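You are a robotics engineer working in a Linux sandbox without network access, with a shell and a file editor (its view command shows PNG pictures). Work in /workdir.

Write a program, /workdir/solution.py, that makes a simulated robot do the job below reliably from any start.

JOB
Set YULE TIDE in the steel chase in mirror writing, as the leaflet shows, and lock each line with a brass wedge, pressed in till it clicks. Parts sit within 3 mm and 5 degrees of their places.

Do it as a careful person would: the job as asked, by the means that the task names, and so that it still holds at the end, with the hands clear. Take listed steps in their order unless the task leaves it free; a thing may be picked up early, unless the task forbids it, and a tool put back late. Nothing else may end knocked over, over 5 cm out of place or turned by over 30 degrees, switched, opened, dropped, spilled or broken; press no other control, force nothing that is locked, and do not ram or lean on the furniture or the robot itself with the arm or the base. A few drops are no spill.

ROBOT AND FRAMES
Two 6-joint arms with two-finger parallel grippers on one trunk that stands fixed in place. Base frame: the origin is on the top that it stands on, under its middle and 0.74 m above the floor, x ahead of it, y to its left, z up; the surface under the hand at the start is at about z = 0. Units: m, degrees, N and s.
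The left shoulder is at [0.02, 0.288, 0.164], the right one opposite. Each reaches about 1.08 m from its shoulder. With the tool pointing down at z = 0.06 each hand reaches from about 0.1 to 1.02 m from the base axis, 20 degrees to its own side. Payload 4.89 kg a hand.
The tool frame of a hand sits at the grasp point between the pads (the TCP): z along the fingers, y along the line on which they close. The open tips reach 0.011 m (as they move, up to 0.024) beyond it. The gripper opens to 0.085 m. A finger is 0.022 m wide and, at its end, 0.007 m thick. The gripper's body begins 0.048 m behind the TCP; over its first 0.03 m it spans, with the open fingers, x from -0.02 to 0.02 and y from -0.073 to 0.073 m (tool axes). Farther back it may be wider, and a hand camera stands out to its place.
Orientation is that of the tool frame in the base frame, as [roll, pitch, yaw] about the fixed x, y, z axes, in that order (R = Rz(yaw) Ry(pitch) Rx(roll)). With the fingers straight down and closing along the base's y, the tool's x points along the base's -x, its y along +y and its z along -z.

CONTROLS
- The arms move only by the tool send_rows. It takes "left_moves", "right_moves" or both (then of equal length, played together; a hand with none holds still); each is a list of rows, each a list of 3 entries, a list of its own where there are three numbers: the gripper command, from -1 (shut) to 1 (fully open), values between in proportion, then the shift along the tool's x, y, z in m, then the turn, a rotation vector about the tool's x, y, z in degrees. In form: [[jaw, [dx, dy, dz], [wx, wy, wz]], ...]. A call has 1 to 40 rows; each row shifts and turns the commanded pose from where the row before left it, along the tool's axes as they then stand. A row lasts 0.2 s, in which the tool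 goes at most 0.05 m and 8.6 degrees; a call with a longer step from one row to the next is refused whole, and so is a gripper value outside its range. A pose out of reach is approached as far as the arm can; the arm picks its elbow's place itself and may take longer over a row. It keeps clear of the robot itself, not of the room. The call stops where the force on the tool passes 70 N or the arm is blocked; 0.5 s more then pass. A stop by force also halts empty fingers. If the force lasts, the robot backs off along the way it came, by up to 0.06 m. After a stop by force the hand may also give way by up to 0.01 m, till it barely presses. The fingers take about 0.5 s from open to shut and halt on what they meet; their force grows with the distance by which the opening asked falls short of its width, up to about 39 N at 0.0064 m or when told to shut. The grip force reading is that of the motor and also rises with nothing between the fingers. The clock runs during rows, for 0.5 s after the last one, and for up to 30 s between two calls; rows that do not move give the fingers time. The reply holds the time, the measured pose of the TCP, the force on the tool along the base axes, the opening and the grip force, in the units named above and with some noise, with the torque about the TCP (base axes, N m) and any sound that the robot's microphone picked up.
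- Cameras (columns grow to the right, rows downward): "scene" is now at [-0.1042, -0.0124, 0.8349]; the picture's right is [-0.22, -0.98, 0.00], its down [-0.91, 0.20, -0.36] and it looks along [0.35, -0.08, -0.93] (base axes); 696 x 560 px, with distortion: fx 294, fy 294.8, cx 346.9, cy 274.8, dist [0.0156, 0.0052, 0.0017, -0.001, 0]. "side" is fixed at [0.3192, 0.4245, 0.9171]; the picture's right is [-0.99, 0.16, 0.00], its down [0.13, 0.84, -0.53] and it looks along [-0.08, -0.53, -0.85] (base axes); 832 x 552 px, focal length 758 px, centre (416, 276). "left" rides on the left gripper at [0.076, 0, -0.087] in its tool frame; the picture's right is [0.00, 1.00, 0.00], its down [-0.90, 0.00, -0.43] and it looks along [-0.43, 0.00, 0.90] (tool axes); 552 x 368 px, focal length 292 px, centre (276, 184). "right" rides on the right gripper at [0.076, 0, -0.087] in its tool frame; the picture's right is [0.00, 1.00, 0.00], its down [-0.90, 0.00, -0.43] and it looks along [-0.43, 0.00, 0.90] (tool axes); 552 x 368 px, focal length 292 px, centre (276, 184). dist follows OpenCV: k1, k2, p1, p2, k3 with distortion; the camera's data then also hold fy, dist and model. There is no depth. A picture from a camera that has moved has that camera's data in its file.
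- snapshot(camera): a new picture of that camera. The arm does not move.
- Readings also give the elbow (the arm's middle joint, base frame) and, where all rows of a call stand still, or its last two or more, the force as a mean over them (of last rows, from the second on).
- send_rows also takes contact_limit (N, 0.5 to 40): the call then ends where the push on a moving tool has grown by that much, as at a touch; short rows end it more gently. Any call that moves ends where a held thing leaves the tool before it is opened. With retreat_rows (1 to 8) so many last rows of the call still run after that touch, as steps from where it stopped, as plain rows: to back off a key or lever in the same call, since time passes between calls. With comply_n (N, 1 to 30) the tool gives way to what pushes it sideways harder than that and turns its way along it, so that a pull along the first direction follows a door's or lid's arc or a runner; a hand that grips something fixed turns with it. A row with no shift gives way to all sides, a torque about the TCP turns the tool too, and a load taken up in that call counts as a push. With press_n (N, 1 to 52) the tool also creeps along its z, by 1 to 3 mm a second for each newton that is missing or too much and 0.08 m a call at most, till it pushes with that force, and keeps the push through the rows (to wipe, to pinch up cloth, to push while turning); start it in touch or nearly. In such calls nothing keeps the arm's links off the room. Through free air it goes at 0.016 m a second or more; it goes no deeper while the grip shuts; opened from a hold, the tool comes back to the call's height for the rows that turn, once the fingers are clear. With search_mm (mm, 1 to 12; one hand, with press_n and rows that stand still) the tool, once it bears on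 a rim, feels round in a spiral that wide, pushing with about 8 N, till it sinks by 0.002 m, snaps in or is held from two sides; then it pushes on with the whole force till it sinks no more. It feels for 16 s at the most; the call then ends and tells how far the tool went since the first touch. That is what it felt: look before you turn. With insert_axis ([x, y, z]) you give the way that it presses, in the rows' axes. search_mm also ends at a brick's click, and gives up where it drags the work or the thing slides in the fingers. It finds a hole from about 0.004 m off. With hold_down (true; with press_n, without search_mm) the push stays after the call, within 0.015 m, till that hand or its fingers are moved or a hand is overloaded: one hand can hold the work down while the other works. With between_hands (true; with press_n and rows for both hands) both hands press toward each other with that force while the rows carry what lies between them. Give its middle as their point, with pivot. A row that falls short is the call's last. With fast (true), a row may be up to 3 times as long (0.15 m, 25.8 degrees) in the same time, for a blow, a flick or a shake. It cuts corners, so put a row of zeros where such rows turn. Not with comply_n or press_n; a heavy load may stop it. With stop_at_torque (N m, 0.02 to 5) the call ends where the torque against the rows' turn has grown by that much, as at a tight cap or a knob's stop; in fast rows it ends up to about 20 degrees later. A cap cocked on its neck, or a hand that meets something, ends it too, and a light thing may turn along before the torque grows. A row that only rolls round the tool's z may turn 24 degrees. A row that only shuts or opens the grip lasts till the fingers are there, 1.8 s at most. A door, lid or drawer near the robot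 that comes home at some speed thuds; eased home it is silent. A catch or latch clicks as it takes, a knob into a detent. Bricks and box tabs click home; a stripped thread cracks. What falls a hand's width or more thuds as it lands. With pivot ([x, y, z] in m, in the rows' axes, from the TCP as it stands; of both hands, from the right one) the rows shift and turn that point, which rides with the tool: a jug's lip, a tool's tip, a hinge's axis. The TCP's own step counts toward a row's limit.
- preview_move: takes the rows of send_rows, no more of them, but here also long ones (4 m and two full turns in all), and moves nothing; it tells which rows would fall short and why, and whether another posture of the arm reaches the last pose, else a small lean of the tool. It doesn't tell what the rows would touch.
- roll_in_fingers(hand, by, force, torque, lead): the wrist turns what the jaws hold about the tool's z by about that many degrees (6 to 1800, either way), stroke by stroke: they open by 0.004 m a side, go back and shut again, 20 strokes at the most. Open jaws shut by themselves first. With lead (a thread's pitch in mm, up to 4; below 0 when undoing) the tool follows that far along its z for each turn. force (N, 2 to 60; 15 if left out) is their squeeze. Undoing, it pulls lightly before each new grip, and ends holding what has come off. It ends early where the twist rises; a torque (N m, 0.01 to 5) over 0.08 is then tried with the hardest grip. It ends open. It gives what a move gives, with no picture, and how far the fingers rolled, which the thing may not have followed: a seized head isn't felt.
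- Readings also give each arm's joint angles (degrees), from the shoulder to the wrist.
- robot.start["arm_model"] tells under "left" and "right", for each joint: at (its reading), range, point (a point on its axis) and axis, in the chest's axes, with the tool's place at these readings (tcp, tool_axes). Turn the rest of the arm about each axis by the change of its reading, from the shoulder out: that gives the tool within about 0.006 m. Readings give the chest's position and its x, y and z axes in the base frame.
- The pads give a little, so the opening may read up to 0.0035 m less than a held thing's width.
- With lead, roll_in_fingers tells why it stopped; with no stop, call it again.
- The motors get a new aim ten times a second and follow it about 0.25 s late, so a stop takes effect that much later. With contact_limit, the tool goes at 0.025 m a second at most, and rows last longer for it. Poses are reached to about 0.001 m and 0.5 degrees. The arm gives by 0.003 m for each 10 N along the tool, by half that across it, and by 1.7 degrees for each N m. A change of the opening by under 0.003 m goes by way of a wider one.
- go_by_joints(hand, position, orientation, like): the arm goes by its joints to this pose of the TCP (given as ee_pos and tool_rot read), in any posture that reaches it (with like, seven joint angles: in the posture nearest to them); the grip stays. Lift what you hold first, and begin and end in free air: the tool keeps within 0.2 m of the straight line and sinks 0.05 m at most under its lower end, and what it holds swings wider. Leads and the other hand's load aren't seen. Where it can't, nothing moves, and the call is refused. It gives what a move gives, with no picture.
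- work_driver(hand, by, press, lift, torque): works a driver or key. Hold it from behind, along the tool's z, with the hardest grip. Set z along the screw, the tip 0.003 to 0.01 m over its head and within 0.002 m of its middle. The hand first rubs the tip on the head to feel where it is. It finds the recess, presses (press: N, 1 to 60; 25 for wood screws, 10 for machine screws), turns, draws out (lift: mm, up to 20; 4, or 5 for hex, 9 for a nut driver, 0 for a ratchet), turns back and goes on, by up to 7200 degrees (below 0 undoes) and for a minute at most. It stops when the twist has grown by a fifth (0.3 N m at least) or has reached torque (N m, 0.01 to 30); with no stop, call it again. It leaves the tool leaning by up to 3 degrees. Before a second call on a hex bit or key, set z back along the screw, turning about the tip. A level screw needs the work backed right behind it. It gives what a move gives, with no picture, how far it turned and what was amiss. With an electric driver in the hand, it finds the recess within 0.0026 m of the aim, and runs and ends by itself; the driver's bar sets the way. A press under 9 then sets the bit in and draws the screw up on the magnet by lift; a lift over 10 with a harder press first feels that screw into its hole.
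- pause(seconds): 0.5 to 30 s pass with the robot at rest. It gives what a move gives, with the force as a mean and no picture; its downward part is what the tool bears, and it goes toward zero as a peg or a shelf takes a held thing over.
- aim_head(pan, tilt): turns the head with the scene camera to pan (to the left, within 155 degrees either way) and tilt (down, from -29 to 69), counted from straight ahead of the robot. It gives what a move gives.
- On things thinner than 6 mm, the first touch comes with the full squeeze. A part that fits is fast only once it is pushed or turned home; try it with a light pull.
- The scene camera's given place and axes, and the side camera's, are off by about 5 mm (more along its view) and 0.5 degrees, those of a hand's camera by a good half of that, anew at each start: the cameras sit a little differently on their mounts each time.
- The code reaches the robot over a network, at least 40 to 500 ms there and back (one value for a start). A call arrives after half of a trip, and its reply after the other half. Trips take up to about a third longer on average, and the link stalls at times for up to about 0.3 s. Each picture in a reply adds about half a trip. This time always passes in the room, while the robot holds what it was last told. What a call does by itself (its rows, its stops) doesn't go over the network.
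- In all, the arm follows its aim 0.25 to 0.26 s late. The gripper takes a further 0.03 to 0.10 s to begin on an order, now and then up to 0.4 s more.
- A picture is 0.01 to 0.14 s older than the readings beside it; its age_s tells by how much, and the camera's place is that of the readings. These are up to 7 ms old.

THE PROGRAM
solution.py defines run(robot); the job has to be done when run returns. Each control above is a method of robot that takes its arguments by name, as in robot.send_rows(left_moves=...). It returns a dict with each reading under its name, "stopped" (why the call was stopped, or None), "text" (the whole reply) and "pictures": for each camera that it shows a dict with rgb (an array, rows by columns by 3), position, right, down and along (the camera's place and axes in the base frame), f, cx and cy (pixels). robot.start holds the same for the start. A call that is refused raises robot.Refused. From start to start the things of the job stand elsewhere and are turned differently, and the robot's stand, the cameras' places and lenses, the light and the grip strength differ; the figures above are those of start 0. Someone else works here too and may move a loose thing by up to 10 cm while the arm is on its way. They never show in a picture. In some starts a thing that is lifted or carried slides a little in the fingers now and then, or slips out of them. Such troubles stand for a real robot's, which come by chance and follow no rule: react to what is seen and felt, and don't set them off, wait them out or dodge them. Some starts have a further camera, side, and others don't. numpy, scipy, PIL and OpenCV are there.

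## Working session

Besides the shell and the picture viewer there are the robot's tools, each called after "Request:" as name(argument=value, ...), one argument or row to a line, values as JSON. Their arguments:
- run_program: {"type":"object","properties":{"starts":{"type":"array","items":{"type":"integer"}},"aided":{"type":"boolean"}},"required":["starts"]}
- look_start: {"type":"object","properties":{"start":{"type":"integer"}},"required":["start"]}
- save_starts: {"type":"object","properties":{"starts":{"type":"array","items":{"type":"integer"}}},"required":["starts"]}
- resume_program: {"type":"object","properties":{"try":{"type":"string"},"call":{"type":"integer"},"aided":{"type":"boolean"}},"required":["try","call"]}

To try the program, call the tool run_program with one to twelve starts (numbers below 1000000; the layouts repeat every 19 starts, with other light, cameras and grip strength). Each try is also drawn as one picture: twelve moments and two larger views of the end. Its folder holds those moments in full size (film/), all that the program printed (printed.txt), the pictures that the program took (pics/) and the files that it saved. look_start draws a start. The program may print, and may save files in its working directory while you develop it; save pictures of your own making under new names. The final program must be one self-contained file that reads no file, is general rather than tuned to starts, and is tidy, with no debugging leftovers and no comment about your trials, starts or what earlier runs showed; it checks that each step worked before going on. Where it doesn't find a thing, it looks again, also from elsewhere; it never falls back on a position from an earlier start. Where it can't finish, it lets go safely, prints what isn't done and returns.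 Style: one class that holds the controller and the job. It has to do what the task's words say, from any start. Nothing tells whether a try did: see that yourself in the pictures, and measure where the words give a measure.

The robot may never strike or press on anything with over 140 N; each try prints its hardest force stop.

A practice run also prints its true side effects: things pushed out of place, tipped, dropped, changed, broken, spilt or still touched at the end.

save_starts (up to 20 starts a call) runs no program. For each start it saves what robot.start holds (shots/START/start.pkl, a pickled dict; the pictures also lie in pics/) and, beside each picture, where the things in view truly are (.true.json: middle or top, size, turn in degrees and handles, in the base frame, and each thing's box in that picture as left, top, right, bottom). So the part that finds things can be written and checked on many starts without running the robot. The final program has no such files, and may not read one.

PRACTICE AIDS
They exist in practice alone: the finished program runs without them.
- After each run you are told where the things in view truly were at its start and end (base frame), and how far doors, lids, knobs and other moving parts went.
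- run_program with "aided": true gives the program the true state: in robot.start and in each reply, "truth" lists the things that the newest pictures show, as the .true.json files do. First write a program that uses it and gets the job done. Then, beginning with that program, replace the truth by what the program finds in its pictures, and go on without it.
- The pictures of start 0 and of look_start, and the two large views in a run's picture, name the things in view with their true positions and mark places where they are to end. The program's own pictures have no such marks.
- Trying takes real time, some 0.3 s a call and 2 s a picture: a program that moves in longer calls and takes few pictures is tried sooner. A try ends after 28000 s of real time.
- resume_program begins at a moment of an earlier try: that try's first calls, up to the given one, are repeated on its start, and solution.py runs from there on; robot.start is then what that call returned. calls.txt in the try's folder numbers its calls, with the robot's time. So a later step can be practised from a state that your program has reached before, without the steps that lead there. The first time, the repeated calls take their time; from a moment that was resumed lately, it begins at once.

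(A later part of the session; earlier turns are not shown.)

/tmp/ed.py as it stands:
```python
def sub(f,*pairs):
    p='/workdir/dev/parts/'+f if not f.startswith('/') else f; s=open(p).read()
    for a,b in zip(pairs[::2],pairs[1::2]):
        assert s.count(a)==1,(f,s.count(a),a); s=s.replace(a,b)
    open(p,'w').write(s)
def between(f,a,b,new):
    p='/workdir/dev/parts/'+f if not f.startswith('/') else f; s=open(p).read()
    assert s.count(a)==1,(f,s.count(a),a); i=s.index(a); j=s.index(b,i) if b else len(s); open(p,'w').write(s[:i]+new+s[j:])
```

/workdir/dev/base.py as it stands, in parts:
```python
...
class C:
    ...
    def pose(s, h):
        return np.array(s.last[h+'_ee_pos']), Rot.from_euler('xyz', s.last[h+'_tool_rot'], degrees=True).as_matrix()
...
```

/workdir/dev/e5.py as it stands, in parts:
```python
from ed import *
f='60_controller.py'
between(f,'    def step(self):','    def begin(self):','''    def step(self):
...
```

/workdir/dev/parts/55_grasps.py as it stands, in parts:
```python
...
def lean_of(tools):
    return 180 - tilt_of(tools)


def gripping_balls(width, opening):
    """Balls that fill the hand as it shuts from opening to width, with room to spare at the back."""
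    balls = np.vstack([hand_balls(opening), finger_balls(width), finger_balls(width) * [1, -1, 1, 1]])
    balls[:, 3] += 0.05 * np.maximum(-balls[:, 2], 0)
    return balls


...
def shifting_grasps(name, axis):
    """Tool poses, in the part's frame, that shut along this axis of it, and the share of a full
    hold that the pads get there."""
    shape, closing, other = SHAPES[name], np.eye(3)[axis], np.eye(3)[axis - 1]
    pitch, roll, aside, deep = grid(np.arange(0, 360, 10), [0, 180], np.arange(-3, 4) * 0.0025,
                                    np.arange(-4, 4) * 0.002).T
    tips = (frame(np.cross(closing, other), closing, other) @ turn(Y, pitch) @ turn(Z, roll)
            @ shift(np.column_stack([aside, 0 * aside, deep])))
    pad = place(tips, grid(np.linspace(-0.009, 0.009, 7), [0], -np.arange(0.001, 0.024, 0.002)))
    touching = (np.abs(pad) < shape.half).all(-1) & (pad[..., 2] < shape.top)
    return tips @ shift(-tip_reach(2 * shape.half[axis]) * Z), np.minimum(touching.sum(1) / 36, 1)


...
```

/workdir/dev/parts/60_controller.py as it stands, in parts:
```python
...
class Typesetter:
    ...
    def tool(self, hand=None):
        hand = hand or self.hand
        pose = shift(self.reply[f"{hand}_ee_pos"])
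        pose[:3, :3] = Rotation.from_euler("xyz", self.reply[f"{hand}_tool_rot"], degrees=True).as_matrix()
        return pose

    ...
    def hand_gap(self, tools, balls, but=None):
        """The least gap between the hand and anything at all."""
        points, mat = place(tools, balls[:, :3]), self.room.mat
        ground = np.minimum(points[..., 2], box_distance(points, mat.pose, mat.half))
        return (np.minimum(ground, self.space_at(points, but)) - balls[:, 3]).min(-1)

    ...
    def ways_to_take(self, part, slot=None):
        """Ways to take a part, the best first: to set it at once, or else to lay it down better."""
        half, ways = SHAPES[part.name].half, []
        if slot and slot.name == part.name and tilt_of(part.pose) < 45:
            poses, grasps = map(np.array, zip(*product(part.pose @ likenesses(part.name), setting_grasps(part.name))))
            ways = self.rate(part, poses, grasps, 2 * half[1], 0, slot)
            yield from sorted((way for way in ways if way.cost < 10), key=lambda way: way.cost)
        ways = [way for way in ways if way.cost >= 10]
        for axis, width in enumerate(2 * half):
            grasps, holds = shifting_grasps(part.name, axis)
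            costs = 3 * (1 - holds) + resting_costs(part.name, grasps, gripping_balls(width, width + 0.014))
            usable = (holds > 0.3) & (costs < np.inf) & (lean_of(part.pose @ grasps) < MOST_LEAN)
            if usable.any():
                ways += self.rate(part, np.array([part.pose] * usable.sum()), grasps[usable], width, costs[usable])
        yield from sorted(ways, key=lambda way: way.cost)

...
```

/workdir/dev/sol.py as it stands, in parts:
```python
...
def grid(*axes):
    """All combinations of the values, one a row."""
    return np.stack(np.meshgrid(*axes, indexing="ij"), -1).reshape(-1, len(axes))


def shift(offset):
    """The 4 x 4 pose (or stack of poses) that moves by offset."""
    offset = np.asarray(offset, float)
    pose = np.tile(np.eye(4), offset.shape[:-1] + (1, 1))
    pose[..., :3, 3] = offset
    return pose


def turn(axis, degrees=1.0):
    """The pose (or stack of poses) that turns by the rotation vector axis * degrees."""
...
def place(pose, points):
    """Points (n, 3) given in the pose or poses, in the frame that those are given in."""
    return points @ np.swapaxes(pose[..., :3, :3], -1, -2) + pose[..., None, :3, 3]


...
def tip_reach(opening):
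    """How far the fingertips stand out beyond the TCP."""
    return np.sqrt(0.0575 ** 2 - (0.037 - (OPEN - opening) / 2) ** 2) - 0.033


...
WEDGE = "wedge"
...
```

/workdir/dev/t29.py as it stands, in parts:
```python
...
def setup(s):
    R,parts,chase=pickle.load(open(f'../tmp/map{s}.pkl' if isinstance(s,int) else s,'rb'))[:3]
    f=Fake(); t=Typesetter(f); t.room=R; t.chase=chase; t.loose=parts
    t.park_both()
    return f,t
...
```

Request:
run_program(
  starts=[0,2,3,4,5,6,8,9,11,13,16,18],
  aided=true,
)

```text
start 0: the program ran to its end; ended at 2314 s after 1347 calls; force stops 0; side effects: none; picture: runs/017_start0/film.png
truly, at the start (base frame, m): letter y block middle [0.149, 0.223, 0.017], turned 54.0 degrees; letter u block middle [0.287, -0.31, 0.021], turned -177.0 degrees; letter l block middle [0.15, -0.062, 0.017], turned -93.0 degrees; letter e block middle [0.219, -0.287, 0.021], turned -126.0 degrees; letter t block middle [0.42, -0.107, 0.021], turned -5.0 degrees; letter i block middle [0.148, 0.035, 0.016], turned 47.0 degrees; letter d block middle [0.398, 0.088, 0.021], turned 54.0 degrees; letter e block middle [0.078, 0.111, 0.012], turned 127.0 degrees; brass wedge middle [0.239, -0.412, 0.01], turned -171.0 degrees; brass wedge middle [0.129, -0.197, 0.01], turned 91.0 degrees; type leaflet middle [0.578, 0.007, 0.133], turned -89.0 degrees; letter v block middle [0.4, -0.275, 0.021], turned -85.0 degrees; blue t-shirt middle [0.409, -0.459, 0.038]; grey shirt tray middle [0.405, -0.465, 0.025], turned -90.0 degrees; red t-shirt middle [0.4, 0.379, 0.039]; white shirt tray middle [0.405, 0.375, 0.025], turned -90.0 degrees
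truly, at the end (base frame, m): letter y block middle [0.304, -0.095, 0.024], turned -90.0 degrees; letter u block middle [0.304, -0.063, 0.024], turned -90.0 degrees; letter l block middle [0.304, -0.036, 0.024], turned -90.0 degrees; letter e block middle [0.304, -0.01, 0.024], turned -90.0 degrees; letter t block middle [0.236, -0.091, 0.024], turned -90.0 degrees; letter i block middle [0.236, -0.069, 0.024], turned -90.0 degrees; letter d block middle [0.236, -0.046, 0.024], turned -90.0 degrees; letter e block middle [0.236, -0.015, 0.024], turned -90.0 degrees; brass wedge middle [0.304, 0.013, 0.022], turned 90.0 degrees; brass wedge middle [0.236, 0.007, 0.022], turned 90.0 degrees; blue t-shirt middle [0.409, -0.459, 0.038]; red t-shirt middle [0.4, 0.379, 0.039]; grey shirt tray middle [0.405, -0.465, 0.025], turned -90.0 degrees; white shirt tray middle [0.405, 0.375, 0.025], turned -90.0 degrees; letter v block middle [0.4, -0.275, 0.021], turned -85.0 degrees; letter f block middle [0.32, -0.195, 0.021], turned -87.0 degrees
Setback: the wedge slipped out of the fingers.
Setback: the wedge slipped out of the fingers.
Setback: the fingers missed the D.
Setback: the wedge slipped out of the fingers.
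Both lines are set and locked.
calls 1347 clock 2313.8 real 2637 cpu 177

start 2: the program ran to its end; ended at 1067 s after 764 calls; force stops 0; side effects: none; picture: runs/017_start2/film.png
truly, at the start (base frame, m): letter y block middle [0.15, -0.042, 0.012], turned 95.0 degrees; letter u block middle [0.432, -0.06, 0.021], turned 52.0 degrees; letter l block middle [0.358, 0.266, 0.021], turned 96.0 degrees; letter e block middle [0.472, 0.179, 0.021], turned 84.0 degrees; letter t block middle [0.279, -0.264, 0.021], turned 66.0 degrees; letter i block middle [0.195, 0.176, 0.007], turned 21.0 degrees; letter d block middle [0.258, 0.305, 0.02], turned -166.0 degrees; letter e block middle [0.346, 0.193, 0.021], turned 2.0 degrees; brass wedge middle [0.486, -0.013, 0.019], turned 171.0 degrees; brass wedge middle [0.243, -0.187, 0.019], turned -110.0 degrees; type leaflet middle [0.625, 0.005, 0.133], turned -90.0 degrees; red t-shirt middle [0.45, 0.429, 0.039]; white shirt tray middle [0.455, 0.425, 0.025], turned -90.0 degrees; letter v block middle [0.45, -0.225, 0.021], turned -85.0 degrees; letter f block middle [0.37, -0.145, 0.021], turned -87.0 degrees; type project board middle [0.365, 0.005, 0.005], turned -90.0 degrees
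truly, at the end (base frame, m): letter y block middle [0.354, -0.045, 0.024], turned -90.0 degrees; letter u block middle [0.354, -0.013, 0.024], turned -90.0 degrees; letter l block middle [0.354, 0.014, 0.024], turned -90.0 degrees; letter e block middle [0.354, 0.04, 0.024], turned -90.0 degrees; letter t block middle [0.286, -0.041, 0.024], turned -90.0 degrees; letter i block middle [0.286, -0.019, 0.024], turned -90.0 degrees; letter d block middle [0.286, 0.004, 0.024], turned -90.0 degrees; letter e block middle [0.286, 0.035, 0.024], turned -90.0 degrees; brass wedge middle [0.286, 0.058, 0.022], turned 90.0 degrees; brass wedge middle [0.354, 0.063, 0.022], turned -90.0 degrees; red t-shirt middle [0.45, 0.429, 0.039]; blue t-shirt middle [0.459, -0.41, 0.038]; white shirt tray middle [0.455, 0.425, 0.025], turned -90.0 degrees; grey shirt tray middle [0.455, -0.415, 0.025], turned -90.0 degrees; letter v block middle [0.45, -0.225, 0.021], turned -85.0 degrees; letter f block middle [0.37, -0.145, 0.021], turned -87.0 degrees
Setback: the fingers missed the U.
Both lines are set and locked.
calls 764 clock 1067.2 real 1236 cpu 68

start 3: the program ran to its end; ended at 1151 s after 809 calls; force stops 0; side effects: none; picture: runs/017_start3/film.png
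truly, at the start (base frame, m): letter y block middle [0.206, 0.263, 0.018], turned 178.0 degrees; letter u block middle [0.467, -0.088, 0.021], turned 47.0 degrees; letter l block middle [0.294, 0.293, 0.021], turned -52.0 degrees; letter e block middle [0.482, 0.012, 0.021], turned 52.0 degrees; letter t block middle [0.183, -0.11, 0.012], turned 179.0 degrees; letter i block middle [0.202, 0.138, 0.017], turned -132.0 degrees; letter d block middle [0.411, 0.201, 0.021], turned -112.0 degrees; letter e block middle [0.559, 0.265, 0.012], turned -10.0 degrees; brass wedge middle [0.21, 0.02, 0.017], turned 94.0 degrees; brass wedge middle [0.269, -0.271, 0.019], turned -37.0 degrees; red t-shirt middle [0.45, 0.429, 0.039]; type leaflet middle [0.625, 0.005, 0.133], turned -90.0 degrees; white shirt tray middle [0.455, 0.425, 0.025], turned -90.0 degrees; type project board middle [0.365, 0.005, 0.005], turned -90.0 degrees; letter f block middle [0.37, -0.145, 0.021], turned -87.0 degrees; steel type chase middle [0.32, 0.005, 0.016], turned -90.0 degrees
truly, at the end (base frame, m): letter y block middle [0.354, -0.045, 0.024], turned -90.0 degrees; letter u block middle [0.354, -0.013, 0.024], turned -90.0 degrees; letter l block middle [0.354, 0.014, 0.024], turned -90.0 degrees; letter e block middle [0.354, 0.04, 0.024], turned -90.0 degrees; letter t block middle [0.286, -0.041, 0.024], turned -90.0 degrees; letter i block middle [0.286, -0.02, 0.024], turned 90.0 degrees; letter d block middle [0.286, 0.004, 0.024], turned -90.0 degrees; letter e block middle [0.286, 0.035, 0.024], turned -90.0 degrees; brass wedge middle [0.286, 0.057, 0.022], turned 90.0 degrees; brass wedge middle [0.354, 0.062, 0.022], turned 90.0 degrees; red t-shirt middle [0.45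, 0.429, 0.039]; blue t-shirt middle [0.459, -0.41, 0.038]; grey shirt tray middle [0.455, -0.415, 0.025], turned -90.0 degrees; white shirt tray middle [0.455, 0.425, 0.025], turned -90.0 degrees; letter v block middle [0.45, -0.225, 0.021], turned -85.0 degrees; letter f block middle [0.37, -0.145, 0.021], turned -87.0 degrees
Both lines are set and locked.
calls 809 clock 1151.0 real 1371 cpu 94

start 4: the program ran to its end; ended at 1579 s after 924 calls; force stops 0; side effects: none; picture: runs/017_start4/film.png
truly, at the start (base frame, m): letter y block middle [0.244, 0.228, 0.021], turned -108.0 degrees; letter u block middle [0.161, -0.123, 0.021], turned -63.0 degrees; letter l block middle [0.116, -0.017, 0.021], turned -22.0 degrees; letter e block middle [0.374, 0.089, 0.021], turned -25.0 degrees; letter t block middle [0.094, -0.201, 0.012], turned 5.0 degrees; letter i block middle [0.107, 0.041, 0.018], turned 104.0 degrees; letter d block middle [0.422, 0.28, 0.019], turned 65.0 degrees; letter e block middle [0.356, 0.177, 0.021], turned -120.0 degrees; brass wedge middle [0.106, -0.105, 0.01], turned 3.0 degrees; brass wedge middle [0.325, -0.304, 0.008], turned -90.0 degrees; type leaflet middle [0.525, 0.005, 0.133], turned -90.0 degrees; red t-shirt middle [0.35, 0.429, 0.039]; white shirt tray middle [0.355, 0.425, 0.025], turned -90.0 degrees; letter v block middle [0.35, -0.225, 0.021], turned -85.0 degrees; letter f block middle [0.27, -0.145, 0.021], turned -87.0 degrees; letter p block middle [0.18, 0.155, 0.021], turned -96.0 degrees
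truly, at the end (base frame, m): letter y block middle [0.252, -0.045, 0.024], turned -90.0 degrees; letter u block middle [0.252, -0.013, 0.024], turned -90.0 degrees; letter l block middle [0.252, 0.014, 0.024], turned -90.0 degrees; letter e block middle [0.184, 0.035, 0.024], turned -90.0 degrees; letter t block middle [0.184, -0.041, 0.024], turned -90.0 degrees; letter i block middle [0.184, -0.019, 0.024], turned 90.0 degrees; letter d block middle [0.184, 0.004, 0.024], turned -90.0 degrees; letter e block middle [0.252, 0.04, 0.024], turned -90.0 degrees; brass wedge middle [0.252, 0.063, 0.022], turned 91.0 degrees; brass wedge middle [0.325, -0.304, 0.008], turned -90.0 degrees; red t-shirt middle [0.35, 0.429, 0.039]; blue t-shirt middle [0.359, -0.41, 0.038]; white shirt tray middle [0.355, 0.425, 0.025], turned -90.0 degrees; grey shirt tray middle [0.355, -0.416, 0.025], turned -90.0 degrees; letter v block middle [0.35, -0.225, 0.021], turned -85.0 degrees; letter f block middle [0.27, -0.145, 0.021], turned -87.0 degrees
Setback: the I is not in its place.
Setback: the E is not in its place.
Setback: there is no way to take the wedge.
Setback: there is no way to take the wedge.
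Setback: there is no way to take the wedge.
Setback: there is no way to take the wedge.
Setback: there is no way to take the wedge.
Setback: there is no way to take the wedge.
Setback: there is no way to take the wedge.
Setback: there is no way to take the wedge.
Not set: wedge.
calls 924 clock 1579.0 real 1745 cpu 105

start 5: the program ran to its end; ended at 1119 s after 752 calls; force stops 0; side effects: none; picture: runs/017_start5/film.png
truly, at the start (base frame, m): letter y block middle [0.182, 0.126, 0.012], turned 82.0 degrees; letter u block middle [0.225, -0.187, 0.021], turned 73.0 degrees; letter l block middle [0.183, 0.177, 0.012], turned -61.0 degrees; letter e block middle [0.273, -0.271, 0.012], turned -116.0 degrees; letter t block middle [0.303, -0.066, 0.021], turned -99.0 degrees; letter i block middle [0.439, 0.063, 0.021], turned 17.0 degrees; letter d block middle [0.435, 0.146, 0.021], turned -98.0 degrees; letter e block middle [0.246, 0.374, 0.012], turned 54.0 degrees; brass wedge middle [0.496, -0.019, 0.019], turned -149.0 degrees; brass wedge middle [0.179, 0.004, 0.01], turned 104.0 degrees; type leaflet middle [0.625, 0.055, 0.133], turned -90.0 degrees; letter v block middle [0.45, -0.175, 0.021], turned -85.0 degrees; red t-shirt middle [0.45, 0.479, 0.039]; letter f block middle [0.37, -0.095, 0.021], turned -87.0 degrees; white shirt tray middle [0.455, 0.475, 0.025], turned -90.0 degrees; blue t-shirt middle [0.459, -0.36, 0.038]
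truly, at the end (base frame, m): letter y block middle [0.354, 0.005, 0.024], turned -90.0 degrees; letter u block middle [0.354, 0.037, 0.024], turned -90.0 degrees; letter l block middle [0.354, 0.064, 0.024], turned -90.0 degrees; letter e block middle [0.286, 0.085, 0.024], turned -90.0 degrees; letter t block middle [0.286, 0.009, 0.024], turned -90.0 degrees; letter i block middle [0.286, 0.03, 0.024], turned -90.0 degrees; letter d block middle [0.286, 0.054, 0.024], turned -90.0 degrees; letter e block middle [0.354, 0.091, 0.024], turned -90.0 degrees; brass wedge middle [0.286, 0.107, 0.022], turned 90.0 degrees; brass wedge middle [0.354, 0.112, 0.022], turned 90.0 degrees; red t-shirt middle [0.45, 0.479, 0.039]; blue t-shirt middle [0.459, -0.36, 0.038]; white shirt tray middle [0.455, 0.475, 0.025], turned -90.0 degrees; grey shirt tray middle [0.455, -0.365, 0.025], turned -90.0 degrees; letter v block middle [0.45, -0.175, 0.021], turned -85.0 degrees; letter p block middle [0.28, 0.205, 0.021], turned -96.0 degrees
Setback: the fingers missed the Y.
/workdir/dev/sol.py:414: RuntimeWarning: divide by zero encountered in divide
  near_and_far = np.float32([-half - 0.001, half + 0.001] - eye[:3, 3])[..., None] / (eye[:3, :3] @ rays.T)
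Both lines are set and locked.
calls 752 clock 1118.8 real 1311 cpu 83

start 6: the program ran to its end; ended at 1013 s after 683 calls; force stops 0; side effects: none; picture: runs/017_start6/film.png
truly, at the start (base frame, m): letter y block middle [0.503, 0.332, 0.021], turned -175.0 degrees; letter u block middle [0.126, -0.081, 0.012], turned -29.0 degrees; letter l block middle [0.182, 0.132, 0.012], turned -20.0 degrees; letter e block middle [0.488, 0.058, 0.021], turned -153.0 degrees; letter t block middle [0.126, -0.153, 0.012], turned -101.0 degrees; letter i block middle [0.216, 0.032, 0.021], turned -175.0 degrees; letter d block middle [0.455, 0.213, 0.021], turned -82.0 degrees; letter e block middle [0.462, 0.269, 0.021], turned -2.0 degrees; brass wedge middle [0.427, 0.064, 0.019], turned 102.0 degrees; brass wedge middle [0.335, -0.171, 0.019], turned -73.0 degrees; type leaflet middle [0.625, 0.055, 0.133], turned -90.0 degrees; letter v block middle [0.45, -0.175, 0.021], turned -85.0 degrees; letter f block middle [0.37, -0.095, 0.021], turned -87.0 degrees; type project board middle [0.365, 0.055, 0.005], turned -90.0 degrees; red t-shirt middle [0.45, 0.479, 0.039]; steel type chase middle [0.32, 0.055, 0.016], turned -90.0 degrees
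truly, at the end (base frame, m): letter y block middle [0.354, 0.005, 0.024], turned -90.0 degrees; letter u block middle [0.355, 0.037, 0.024], turned -90.0 degrees; letter l block middle [0.355, 0.064, 0.024], turned -90.0 degrees; letter e block middle [0.286, 0.085, 0.024], turned -90.0 degrees; letter t block middle [0.286, 0.009, 0.024], turned -90.0 degrees; letter i block middle [0.287, 0.03, 0.024], turned 90.0 degrees; letter d block middle [0.286, 0.054, 0.024], turned -90.0 degrees; letter e block middle [0.354, 0.09, 0.024], turned -90.0 degrees; brass wedge middle [0.354, 0.112, 0.022], turned -90.0 degrees; brass wedge middle [0.286, 0.107, 0.022], turned 90.0 degrees; red t-shirt middle [0.45, 0.479, 0.039]; blue t-shirt middle [0.459, -0.36, 0.038]; white shirt tray middle [0.455, 0.475, 0.025], turned -90.0 degrees; grey shirt tray middle [0.455, -0.365, 0.025], turned -90.0 degrees; letter v block middle [0.45, -0.175, 0.021], turned -85.0 degrees; letter f block middle [0.37, -0.095, 0.021], turned -87.0 degrees
Both lines are set and locked.
calls 683 clock 1013.0 real 1182 cpu 48

start 8: the program ran to its end; ended at 1099 s after 699 calls; force stops 0; side effects: none; picture: runs/017_start8/film.png
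truly, at the start (base frame, m): letter y block middle [0.434, -0.05, 0.021], turned -83.0 degrees; letter u block middle [0.24, -0.314, 0.021], turned -159.0 degrees; letter l block middle [0.197, -0.167, 0.012], turned -166.0 degrees; letter e block middle [0.428, -0.225, 0.021], turned 173.0 degrees; letter t block middle [0.207, 0.053, 0.018], turned -98.0 degrees; letter i block middle [0.468, 0.143, 0.021], turned 159.0 degrees; letter d block middle [0.203, 0.151, 0.018], turned -30.0 degrees; letter e block middle [0.392, 0.146, 0.021], turned 79.0 degrees; brass wedge middle [0.444, -0.13, 0.019], turned -26.0 degrees; brass wedge middle [0.217, -0.409, 0.008], turned 83.0 degrees; type leaflet middle [0.625, -0.095, 0.133], turned -90.0 degrees; letter v block middle [0.45, -0.325, 0.021], turned -85.0 degrees; letter f block middle [0.37, -0.245, 0.021], turned -87.0 degrees; red t-shirt middle [0.45, 0.329, 0.039]; blue t-shirt middle [0.459, -0.51, 0.038]; white shirt tray middle [0.455, 0.325, 0.025], turned -90.0 degrees
truly, at the end (base frame, m): letter y block middle [0.353, -0.145, 0.024], turned -90.0 degrees; letter u block middle [0.353, -0.113, 0.024], turned -90.0 degrees; letter l block middle [0.353, -0.086, 0.024], turned -90.0 degrees; letter e block middle [0.285, -0.065, 0.024], turned -90.0 degrees; letter t block middle [0.285, -0.141, 0.024], turned -90.0 degrees; letter i block middle [0.285, -0.119, 0.024], turned -90.0 degrees; letter d block middle [0.285, -0.096, 0.024], turned -90.0 degrees; letter e block middle [0.353, -0.06, 0.024], turned -90.0 degrees; brass wedge middle [0.285, -0.042, 0.022], turned 90.0 degrees; brass wedge middle [0.353, -0.038, 0.022], turned 89.0 degrees; red t-shirt middle [0.45, 0.329, 0.039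]; blue t-shirt middle [0.459, -0.51, 0.038]; white shirt tray middle [0.455, 0.325, 0.025], turned -90.0 degrees; grey shirt tray middle [0.455, -0.515, 0.025], turned -90.0 degrees; letter v block middle [0.45, -0.325, 0.021], turned -85.0 degrees; letter f block middle [0.37, -0.245, 0.021], turned -87.0 degrees
Both lines are set and locked.
calls 699 clock 1098.5 real 1280 cpu 63

start 9: the program ran to its end; ended at 1344 s after 780 calls; force stops 0; side effects: none; picture: runs/017_start9/film.png
truly, at the start (base frame, m): letter y block middle [0.434, -0.028, 0.021], turned 16.0 degrees; letter u block middle [0.41, -0.14, 0.021], turned -134.0 degrees; letter l block middle [0.153, -0.017, 0.018], turned -111.0 degrees; letter e block middle [0.415, -0.195, 0.021], turned -95.0 degrees; letter t block middle [0.142, -0.174, 0.012], turned -21.0 degrees; letter i block middle [0.151, 0.213, 0.012], turned 13.0 degrees; letter d block middle [0.432, 0.12, 0.021], turned 85.0 degrees; letter e block middle [0.167, 0.122, 0.021], turned -167.0 degrees; brass wedge middle [0.159, -0.268, 0.017], turned -60.0 degrees; brass wedge middle [0.309, -0.352, 0.008], turned 90.0 degrees; type leaflet middle [0.578, -0.033, 0.133], turned -90.0 degrees; letter v block middle [0.4, -0.275, 0.021], turned -85.0 degrees; blue t-shirt middle [0.409, -0.46, 0.038]; letter f block middle [0.32, -0.195, 0.021], turned -87.0 degrees; grey shirt tray middle [0.405, -0.466, 0.025], turned -90.0 degrees; red t-shirt middle [0.4, 0.379, 0.039]
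truly, at the end (base frame, m): letter y block middle [0.304, -0.095, 0.024], turned -90.0 degrees; letter u block middle [0.304, -0.063, 0.024], turned -90.0 degrees; letter l block middle [0.304, -0.036, 0.024], turned -90.0 degrees; letter e block middle [0.304, -0.01, 0.024], turned -90.0 degrees; letter t block middle [0.236, -0.091, 0.024], turned -90.0 degrees; letter i block middle [0.236, -0.07, 0.024], turned -90.0 degrees; letter d block middle [0.236, -0.046, 0.024], turned -90.0 degrees; letter e block middle [0.236, -0.015, 0.024], turned -90.0 degrees; brass wedge middle [0.304, 0.013, 0.022], turned -90.0 degrees; brass wedge middle [0.236, 0.007, 0.022], turned 90.0 degrees; blue t-shirt middle [0.409, -0.46, 0.038]; red t-shirt middle [0.4, 0.379, 0.039]; grey shirt tray middle [0.405, -0.466, 0.025], turned -90.0 degrees; white shirt tray middle [0.405, 0.375, 0.025], turned -90.0 degrees; letter v block middle [0.4, -0.275, 0.021], turned -85.0 degrees; letter f block middle [0.32, -0.195, 0.021], turned -87.0 degrees
/workdir/dev/sol.py:414: RuntimeWarning: divide by zero encountered in divide
  near_and_far = np.float32([-half - 0.001, half + 0.001] - eye[:3, 3])[..., None] / (eye[:3, :3] @ rays.T)
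Both lines are set and locked.
calls 780 clock 1343.3 real 1528 cpu 78

start 11: the program ran to its end; ended at 1059 s after 760 calls; force stops 0; side effects: none; picture: runs/017_start11/film.png
truly, at the start (base frame, m): letter y block middle [0.394, 0.053, 0.021], turned 22.0 degrees; letter u block middle [0.197, -0.36, 0.017], turned -141.0 degrees; letter l block middle [0.373, 0.2, 0.021], turned 162.0 degrees; letter e block middle [0.135, -0.136, 0.012], turned -114.0 degrees; letter t block middle [0.421, -0.041, 0.021], turned 148.0 degrees; letter i block middle [0.453, 0.23, 0.021], turned 34.0 degrees; letter d block middle [0.32, 0.078, 0.021], turned -108.0 degrees; letter e block middle [0.238, 0.246, 0.021], turned 120.0 degrees; brass wedge middle [0.249, -0.206, 0.019], turned 21.0 degrees; brass wedge middle [0.129, -0.263, 0.01], turned -137.0 degrees; type leaflet middle [0.575, -0.045, 0.133], turned -90.0 degrees; red t-shirt middle [0.4, 0.379, 0.039]; white shirt tray middle [0.405, 0.375, 0.025], turned -90.0 degrees; letter v block middle [0.4, -0.275, 0.021], turned -85.0 degrees; letter f block middle [0.32, -0.195, 0.021], turned -87.0 degrees; blue t-shirt middle [0.409, -0.46, 0.038]
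truly, at the end (base frame, m): letter y block middle [0.304, -0.095, 0.024], turned -90.0 degrees; letter u block middle [0.304, -0.063, 0.024], turned -90.0 degrees; letter l block middle [0.304, -0.036, 0.024], turned -90.0 degrees; letter e block middle [0.236, -0.015, 0.024], turned -90.0 degrees; letter t block middle [0.236, -0.091, 0.024], turned -90.0 degrees; letter i block middle [0.236, -0.07, 0.024], turned -90.0 degrees; letter d block middle [0.236, -0.046, 0.024], turned -90.0 degrees; letter e block middle [0.303, -0.01, 0.024], turned -90.0 degrees; brass wedge middle [0.236, 0.007, 0.022], turned 90.0 degrees; brass wedge middle [0.304, 0.012, 0.022], turned -90.0 degrees; blue t-shirt middle [0.409, -0.46, 0.038]; red t-shirt middle [0.4, 0.379, 0.039]; grey shirt tray middle [0.405, -0.465, 0.025], turned -90.0 degrees; white shirt tray middle [0.405, 0.375, 0.025], turned -90.0 degrees; letter v block middle [0.4, -0.275, 0.021], turned -85.0 degrees; letter f block middle [0.32, -0.195, 0.021], turned -87.0 degrees
Setback: the fingers missed the Y.
Both lines are set and locked.
calls 760 clock 1059.0 real 1247 cpu 69

start 13: the program ran to its end; ended at 1491 s after 913 calls; force stops 0; side effects: none; picture: runs/017_start13/film.png
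truly, at the start (base frame, m): letter y block middle [0.276, 0.236, 0.012], turned 98.0 degrees; letter u block middle [0.463, -0.274, 0.021], turned 88.0 degrees; letter l block middle [0.429, -0.105, 0.021], turned 32.0 degrees; letter e block middle [0.445, -0.185, 0.021], turned 45.0 degrees; letter t block middle [0.207, -0.226, 0.018], turned 171.0 degrees; letter i block middle [0.483, 0.108, 0.021], turned 74.0 degrees; letter d block middle [0.179, -0.007, 0.012], turned -15.0 degrees; letter e block middle [0.456, -0.01, 0.021], turned 173.0 degrees; brass wedge middle [0.195, -0.161, 0.008], turned -173.0 degrees; brass wedge middle [0.282, -0.222, 0.019], turned -85.0 degrees; type leaflet middle [0.625, -0.095, 0.133], turned -90.0 degrees; blue t-shirt middle [0.459, -0.51, 0.038]; red t-shirt middle [0.45, 0.329, 0.039]; grey shirt tray middle [0.455, -0.515, 0.025], turned -90.0 degrees; white shirt tray middle [0.455, 0.325, 0.025], turned -90.0 degrees; letter v block middle [0.45, -0.325, 0.021], turned -85.0 degrees
truly, at the end (base frame, m): letter y block middle [0.354, -0.145, 0.024], turned -90.0 degrees; letter u block middle [0.354, -0.114, 0.024], turned -90.0 degrees; letter l block middle [0.354, -0.086, 0.024], turned -90.0 degrees; letter e block middle [0.286, -0.065, 0.024], turned -90.0 degrees; letter t block middle [0.286, -0.141, 0.024], turned -90.0 degrees; letter i block middle [0.285, -0.12, 0.024], turned -90.0 degrees; letter d block middle [0.286, -0.096, 0.024], turned -90.0 degrees; letter e block middle [0.354, -0.06, 0.024], turned -90.0 degrees; brass wedge middle [0.354, -0.038, 0.022], turned 90.0 degrees; brass wedge middle [0.286, -0.043, 0.022], turned -90.0 degrees; red t-shirt middle [0.45, 0.329, 0.039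]; blue t-shirt middle [0.459, -0.51, 0.038]; white shirt tray middle [0.455, 0.325, 0.025], turned -90.0 degrees; grey shirt tray middle [0.455, -0.515, 0.025], turned -90.0 degrees; letter v block middle [0.45, -0.325, 0.021], turned -85.0 degrees; letter f block middle [0.37, -0.245, 0.021], turned -87.0 degrees
Setback: something lies on the spot.
Both lines are set and locked.
calls 913 clock 1490.1 real 1678 cpu 94

start 16: the program ran to its end; ended at 1719 s after 1120 calls; force stops 0; side effects: none; picture: runs/017_start16/film.png
truly, at the start (base frame, m): letter y block middle [0.335, 0.251, 0.021], turned -114.0 degrees; letter u block middle [0.289, -0.274, 0.021], turned -95.0 degrees; letter l block middle [0.166, 0.258, 0.021], turned -174.0 degrees; letter e block middle [0.277, -0.206, 0.021], turned 95.0 degrees; letter t block middle [0.088, 0.017, 0.012], turned -29.0 degrees; letter i block middle [0.414, 0.057, 0.021], turned 73.0 degrees; letter d block middle [0.232, 0.317, 0.017], turned 49.0 degrees; letter e block middle [0.136, 0.117, 0.012], turned -9.0 degrees; brass wedge middle [0.142, -0.076, 0.01], turned 17.0 degrees; brass wedge middle [0.146, -0.136, 0.008], turned 3.0 degrees; red t-shirt middle [0.4, 0.429, 0.039]; white shirt tray middle [0.405, 0.425, 0.025], turned -90.0 degrees; type leaflet middle [0.58, -0.019, 0.133], turned -90.0 degrees; type project board middle [0.315, 0.005, 0.005], turned -90.0 degrees; steel type chase middle [0.27, 0.005, 0.016], turned -90.0 degrees; letter p block middle [0.23, 0.155, 0.021], turned -96.0 degrees
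truly, at the end (base frame, m): letter y block middle [0.304, -0.045, 0.024], turned -90.0 degrees; letter u block middle [0.303, -0.014, 0.024], turned -90.0 degrees; letter l block middle [0.304, 0.014, 0.024], turned -90.0 degrees; letter e block middle [0.235, 0.035, 0.024], turned -90.0 degrees; letter t block middle [0.236, -0.041, 0.024], turned -90.0 degrees; letter i block middle [0.235, -0.02, 0.024], turned -90.0 degrees; letter d block middle [0.235, 0.004, 0.024], turned -90.0 degrees; letter e block middle [0.303, 0.04, 0.024], turned -90.0 degrees; brass wedge middle [0.236, 0.057, 0.022], turned -90.0 degrees; brass wedge middle [0.304, 0.062, 0.022], turned 90.0 degrees; red t-shirt middle [0.4, 0.429, 0.039]; blue t-shirt middle [0.409, -0.41, 0.038]; white shirt tray middle [0.405, 0.425, 0.025], turned -90.0 degrees; grey shirt tray middle [0.405, -0.415, 0.025], turned -90.0 degrees; letter v block middle [0.4, -0.225, 0.021], turned -85.0 degrees; letter f block middle [0.32, -0.145, 0.021], turned -87.0 degrees
Setback: the L is not in its place.
Setback: the E slipped out of the fingers.
Setback: the wedge slipped out of the fingers.
Setback: the wedge slipped out of the fingers.
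Both lines are set and locked.
calls 1120 clock 1719.0 real 1961 cpu 128

start 18: the program ran to its end; ended at 1068 s after 734 calls; force stops 0; side effects: none; picture: runs/017_start18/film.png
truly, at the start (base frame, m): letter y block middle [0.434, -0.072, 0.021], turned 117.0 degrees; letter u block middle [0.094, -0.284, 0.012], turned 12.0 degrees; letter l block middle [0.135, 0.121, 0.012], turned -118.0 degrees; letter e block middle [0.403, -0.181, 0.021], turned 176.0 degrees; letter t block middle [0.211, -0.398, 0.018], turned -66.0 degrees; letter i block middle [0.255, 0.121, 0.021], turned -59.0 degrees; letter d block middle [0.309, 0.033, 0.021], turned 176.0 degrees; letter e block middle [0.414, 0.175, 0.021], turned -141.0 degrees; brass wedge middle [0.21, -0.296, 0.019], turned 27.0 degrees; brass wedge middle [0.131, -0.105, 0.01], turned -89.0 degrees; type leaflet middle [0.575, -0.095, 0.133], turned -90.0 degrees; blue t-shirt middle [0.409, -0.509, 0.038]; grey shirt tray middle [0.405, -0.515, 0.025], turned -90.0 degrees; type project board middle [0.315, -0.095, 0.005], turned -90.0 degrees; steel type chase middle [0.27, -0.095, 0.016], turned -90.0 degrees; letter p block middle [0.23, 0.055, 0.021], turned -96.0 degrees
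truly, at the end (base frame, m): letter y block middle [0.33, -0.087, 0.034], turned -143.0 degrees; letter u block middle [0.094, -0.284, 0.012], turned 12.0 degrees; letter l block middle [0.135, 0.121, 0.012], turned -118.0 degrees; letter e block middle [0.403, -0.181, 0.021], turned 176.0 degrees; letter i block middle [0.255, 0.121, 0.021], turned -59.0 degrees; letter d block middle [0.309, 0.033, 0.021], turned 176.0 degrees; letter e block middle [0.414, 0.175, 0.021], turned -141.0 degrees; brass wedge middle [0.21, -0.296, 0.019], turned 27.0 degrees; brass wedge middle [0.131, -0.105, 0.01], turned -89.0 degrees; red t-shirt middle [0.4, 0.329, 0.039]; blue t-shirt middle [0.409, -0.509, 0.038]; white shirt tray middle [0.405, 0.325, 0.025], turned -90.0 degrees; grey shirt tray middle [0.405, -0.515, 0.025], turned -90.0 degrees; letter v block middle [0.4, -0.325, 0.021], turned -85.0 degrees; letter f block middle [0.32, -0.245, 0.021], turned -87.0 degrees; letter p block middle [0.23, 0.055, 0.021], turned -96.0 degrees
Setback: the Y slipped out of the fingers.
Setback: the fingers missed the Y.
Setback: the Y slipped out of the fingers.
Setback: the chase is not to be seen.
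Setback: the chase is not to be seen.
Setback: the chase is not to be seen.
Setback: the chase is not to be seen.
Setback: the chase is not to be seen.
Setback: the chase is not to be seen.
Setback: the chase is not to be seen.
Not set: Y, U, L, E, wedge, T, I, D, E, wedge.
calls 734 clock 1067.6 real 1252 cpu 117
```

```bash
cd /workdir/dev; python - <<'E'
from ed import *
sub('55_grasps.py','''np.arange(-3, 4) * 0.0025,
                                    np.arange(-4, 4) * 0.002).T''','''np.arange(-4, 5) * 0.003,
                                    np.arange(-6, 5) * 0.0015).T''',
'''grid(np.linspace(-0.009, 0.009, 7), [0], -np.arange(0.001, 0.024, 0.002))''','''grid(np.arange(-4, 5) * 0.0022, [0], -np.arange(0.0005, 0.024, 0.001))''',
'touching.sum(1) / 36','touching.sum(1) / 100')
sub('60_controller.py','''costs = 3 * (1 - holds) + resting''','''costs = 1 / np.maximum(holds, 0.1) - 1 + resting''','holds > 0.3','holds > 0.16')
E
./build.sh; cat > t45.py <<'E'
from t29 import *
for F in sys.argv[1:]:
    f,t=setup(F)
    part=min(t.loose,key=lambda p:min(norm(p.pose[:2,3]-q) for q in([0.309,-0.352],[0.325,-0.304])))
    true=min(([0.309,-0.352,0.008],[0.325,-0.304,0.008]),key=lambda q:norm(part.pose[:3,3]-q))
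    part.name=WEDGE; part.pose=shift(true)@turn(Z,90)@turn(Y,90)
    t0=time.time(); W=list(islice(t.ways_to_take(part,t.slots[4]),1)); print(F[8:],end=' ')
    for w in W:
        G=inv(w.pose)@w.tool; g,h=shifting_grasps(WEDGE,1); hold=h[np.abs(g-G).sum((1,2)).argmin()]
        print(w.hand,'%.1f'%w.cost,'lean %.0f hold %.2f'%(lean_of(w.tool),hold),'tip',place(w.tool,np.array([[0,0,tip_reach(w.width)]]))[0],t.hand_gap(w.tool[None],gripping_balls(w.width,w.opening),part),'%.0f s'%(time.time()-t0),end='')
    print()
E
./all.sh t45.py ../runs/01[4-7]_start[49]/room[1-3].pkl; grep -n "wedge" ../runs/017_start9/trace.txt | tail -22 | cut -c1-150
```

```text
1467 sol.py
014_start4/room1.pkl right 21.9 lean 40 hold 0.18 tip [ 0.325  -0.3024  0.0145] [0.0003] 6 s
014_start4/room3.pkl right 17.2 lean 40 hold 0.26 tip [ 0.325  -0.3034  0.0134] [0.0025] 4 s
015_start9/room2.pkl left 27.6 lean 0 hold 0.25 tip [ 0.309 -0.343  0.011] [0.002] 4 s
017_start9/room1.pkl right 25.1 lean 30 hold 0.63 tip [ 0.309  -0.3546  0.0095] [0.0015] 5 s
014_start4/room2.pkl right 21.0 lean 40 hold 0.18 tip [ 0.325  -0.3024  0.0145] [0.0003] 6 s
015_start9/room1.pkl left 27.6 lean 0 hold 0.25 tip [ 0.309 -0.343  0.011] [0.002] 5 s
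017_start4/room1.pkl right 28.0 lean 10 hold 0.24 tip [ 0.325  -0.2973  0.0114] [0.0005] 5 s
50:[391]   way wedge left^ c5.1 SET lean0 ax1 sp14
51:[403]     pick_up wedge q0.48 d [-0.5 -0.8  0. ] [0.  0.  1.2] 
52:[410] INSERT wedge left clock 705
93:[639]   identify 2 wedge t94 q0.86 sure [ 0.308 -0.352  0.008] {} | true wedge t90 err [-1.3 -0.   0.4] dyaw 10.8
94:[643]   identify 3 wedge t85 q0.89 sure [ 0.308 -0.353  0.007] {} | true wedge t90 err [-1.  -0.9 -0.7] dyaw 9.2
95:[649]   identify 4 wedge t85 q0.80 sure [ 0.308 -0.353  0.007] {} | true wedge t90 err [-1.  -0.9 -0.7] dyaw 6.7
96:[649]   way wedge right c24.4 shift lean25 ax1 sp14
97:[654]     pick_up wedge q0.41 d [0.  0.  0.2] [-0.4  0.   0. ] 
98:[668] LAID wedge [ 0.306 -0.294  0.017] t90 lean20
99:[677]   identify 2 wedge t90 q0.87 sure [ 0.305 -0.293  0.017] {} | true wedge t90 err [-1.5 -1.3  0. ] dyaw -1.8
100:[681]   identify 3 wedge t90 q0.80 sure [ 0.306 -0.293  0.017] {} | true wedge t90 err [-1.3 -1.4  0. ] dyaw -1.7
101:[685]   identify 4 wedge t90 q0.82 sure [ 0.306 -0.293  0.017] {} | true wedge t90 err [-1.2 -1.3  0. ] dyaw -1.9
102:[689]   identify 5 wedge t90 q0.77 sure [ 0.306 -0.293  0.017] {} | true wedge t90 err [-1.3 -1.3  0. ] dyaw -1.7
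103:[689]   way wedge left^ c18.7 shift lean30 ax1 sp14
104:[701]     pick_up wedge q0.63 d [-0.   0.6 -2.9] [ 0.2  0.  -0. ] 
105:[713] LAID wedge [ 0.198 -0.204  0.018] t0 lean60
106:[728]   identify 2 wedge t0 q0.88 sure [ 0.196 -0.204  0.018] {} | true wedge t0 err [-1.5  0.4 -0.5] dyaw -0.5
107:[728]   way wedge right c1.5 SET lean0 ax1 sp14
108:[733]     pick_up wedge q0.74 d [-0.4 -0.   0. ] [ 0.   0.  -0.1] 
109:[739] INSERT wedge right clock 1284
118:[772]     is_seated wedge q0.80 d [ 1.2 -1.7  0. ] [ 0.   0.  -0.2] 
121:[772]     is_seated wedge q0.78 d [ 1.5 -1.2  0. ] [0.  0.  0.7] 
```

```bash
cd /workdir; for s in 4 16; do grep -B11 -A2 "not in its place" runs/017_start$s/trace.txt | grep -v follow_chase | cut -c1-170; echo; done; grep -B8 -A8 "lies on the spot" runs/017_start13/trace.txt | cut -c1-170; grep -h "stopped\|preview\|leant" runs/017_start*/trace.txt | grep -v "held thing left\|sank and" | cut -c1-170 | sed 's/^\[[0-9]*\]//' | cut -c1-140 | head -40
```

```text
[505]      feel False [-7.6  0.7 -0. ] [ 0.1  0.2 -0.4] [0.7, 0.7, 0.7] 
[507]      feel False [-6.3  0.6  2.7] [ 0.2  0.1 -0.4] [2.6, 0.2, 0.2] 
[508]      feel False [-4.1  0.7  2.4] [ 0.1  0.1 -0.4] [1.0, -0.1, -0.2] 
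[515]     is_seated I q0.35 d [0.4 0.2 0. ] [0.  0.  0.6] 
[521]     is_seated I q0.40 d [-4.4  0.1  0. ] [0.  0.  1.2] 
[525]     is_seated I q0.73 d [-4.9  0.1  0. ] [ 0.   0.  -0.5] 
[529] SETBACK the I is not in its place
[538]   identify 2 I t0 q0.73 sure [ 0.185 -0.015  0.024] {} | true I t0 err [-0.7 -0.8 -0.5] dyaw -0.1
[538]   way I right c2.5 SET lean0 ax1 sp14
--
[669]      feel False [-8.  -0.5 11.4] [-0.2  0.3  0. ] [0.8, 0.5, -0.3] 
[670]      search True [-10.6  -1.2   2.2] [-0.8  0.2  1.1] [4.2, -0.7, 7.3] 
[673]      feel False [-6.3 -0.9  3.1] [-0.8  0.4  1. ] [0.5, -1.4, -0.4] 
[674]      feel False [-6.1 -0.9  3. ] [-0.8  0.5  1. ] [0.9, -0.2, 0.0] 
[681]     is_seated E q0.24 d [ 1.8 -1.7  0. ] [0.  0.  1.1] 
[687]     is_seated E q0.15 d [ 2.2 -2.3  0. ] [ 0.   0.  -5.7] 
[691]     is_seated E q0.89 d [-5.7 -1.8  0. ] [0.  0.  0.9] 
[694] SETBACK the E is not in its place
[703]   identify 2 E t8 q0.74 sure [0.182 0.04  0.025] {'F': 0.8} | true E t0 err [-1.6 -1.4  1. ] dyaw 0.6
[709]   identify 3 E t0 q0.74 sure [0.183 0.04  0.024] {} | true E t0 err [-0.7 -0.7 -0.5] dyaw -0.6

[256] INSERT L right clock 387
[269]      feel False [-8.3 -0.2  0.2] [0.1 0.2 0.2] [0.5, 0.4, 1.3] 
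[271]      feel False [ 1.  -0.2  3.6] [-0.   0.2  0.2] [0.6, 1.7, 0.1] 
[283]     is_seated L q0.75 d [-2.3 -1.2  0. ] [ 0.   0.  -0.5] 
[287]     is_seated L q0.83 d [-2.4 -1.2  0. ] [ 0.   0.  -0.6] 
[291]     is_seated L q0.84 d [-2.5 -1.2  0. ] [ 0.   0.  -0.5] 
[295] SETBACK the L is not in its place
[304]   identify 2 L t0 q0.82 sure [0.302 0.017 0.024] {} | true L t0 err [-0.7 -0.2 -0.5] dyaw -0.5
[304]   way L right c2.6 SET lean0 ax1 sp14

[523]   identify 2 T t33 q0.84 sure [ 0.207 -0.226  0.016] {} | true T t33 err [ 0.6 -0.1 -0.8] dyaw -0.2
[527]   identify 3 T t33 q0.83 sure [ 0.207 -0.226  0.016] {} | true T t33 err [ 0.5 -0.2 -0.9] dyaw -0.0
[527]   way T left^ c6.1 SET lean33 ax1 sp14
[536]   way T left^ c6.5 SET lean33 ax1 sp14
[536]   way T left^ c7.1 SET lean33 ax1 sp8
[537]   way T left^ c7.5 SET lean33 ax1 sp8
[537]   way T right c11.9 shift lean17 ax1 sp14
[547]     pick_up T q0.82 d [-0.4 -0.1 -0.2] [-0.  0.  0.] 
[557] SETBACK something lies on the spot
[564] LAID T [ 0.324 -0.33   0.02 ] t0 lean50
[573]   identify 2 T t0 q0.92 sure [ 0.324 -0.33   0.02 ] {} | true T t0 err [ 0.5  0.5 -0.5] dyaw 0.3
[573]   way T right c0.3 SET lean0 ax1 sp14
[578]     pick_up T q0.97 d [0.2 0.4 0. ] [0.  0.  0.3] 
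[585] INSERT T right clock 972
[589]     follow_chase chase q0.90 d [-0.2  0.   0. ] [0. 0. 0.] 
[598]      feel False [-7.6  0.7  9.7] [-0.1  0.  -0. ] [0.0, 0.1, 0.2] 
[599] stopped: stopped in row 3 (right hand): it sank and bears again, or is held from two sides; the commanded pose is now t
 preview: right hand would fall short: row 5, 6, 7, 8, 9, 10, 11 (row 5: the arm would meet the robot's body; short by 0.008 m and 6.0 degre
 preview: right hand would fall short: row 6, 7, 8, 9, 10, 11, 12 (row 6: the arm would meet the robot's body; short by 0.009 m and 7.0 degr
 preview: right hand would fall short: row 10, 11, 12, 13, 14, 15, 16, 17 (row 10: the arm would meet the robot's body; short by 0.01 m and 
 preview: right hand would fall short: row 18, 19, 20, 21 (row 18: the arm would meet the robot's body; short by 0.017 m and 0.0 degrees; an
 preview: right hand would fall short: row 5, 6, 7, 8, 9, 10, 11, 20, 21 (row 5: the arm would meet the robot's body; short by 0.001 m and 4
 preview: right hand would fall short: row 22, 23 (row 22: the arm would meet the robot's body; short by 0.003 m and 0.0 degrees; another po
 preview: right hand would fall short: row 24, 25 (row 24: the arm would meet the robot's body; short by 0.009 m and 0.0 degrees; another po
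 preview: right hand would fall short: row 17 (row 17: the arm would meet the robot's body; short by 0.062 m and 0.0 degrees; another postur
```

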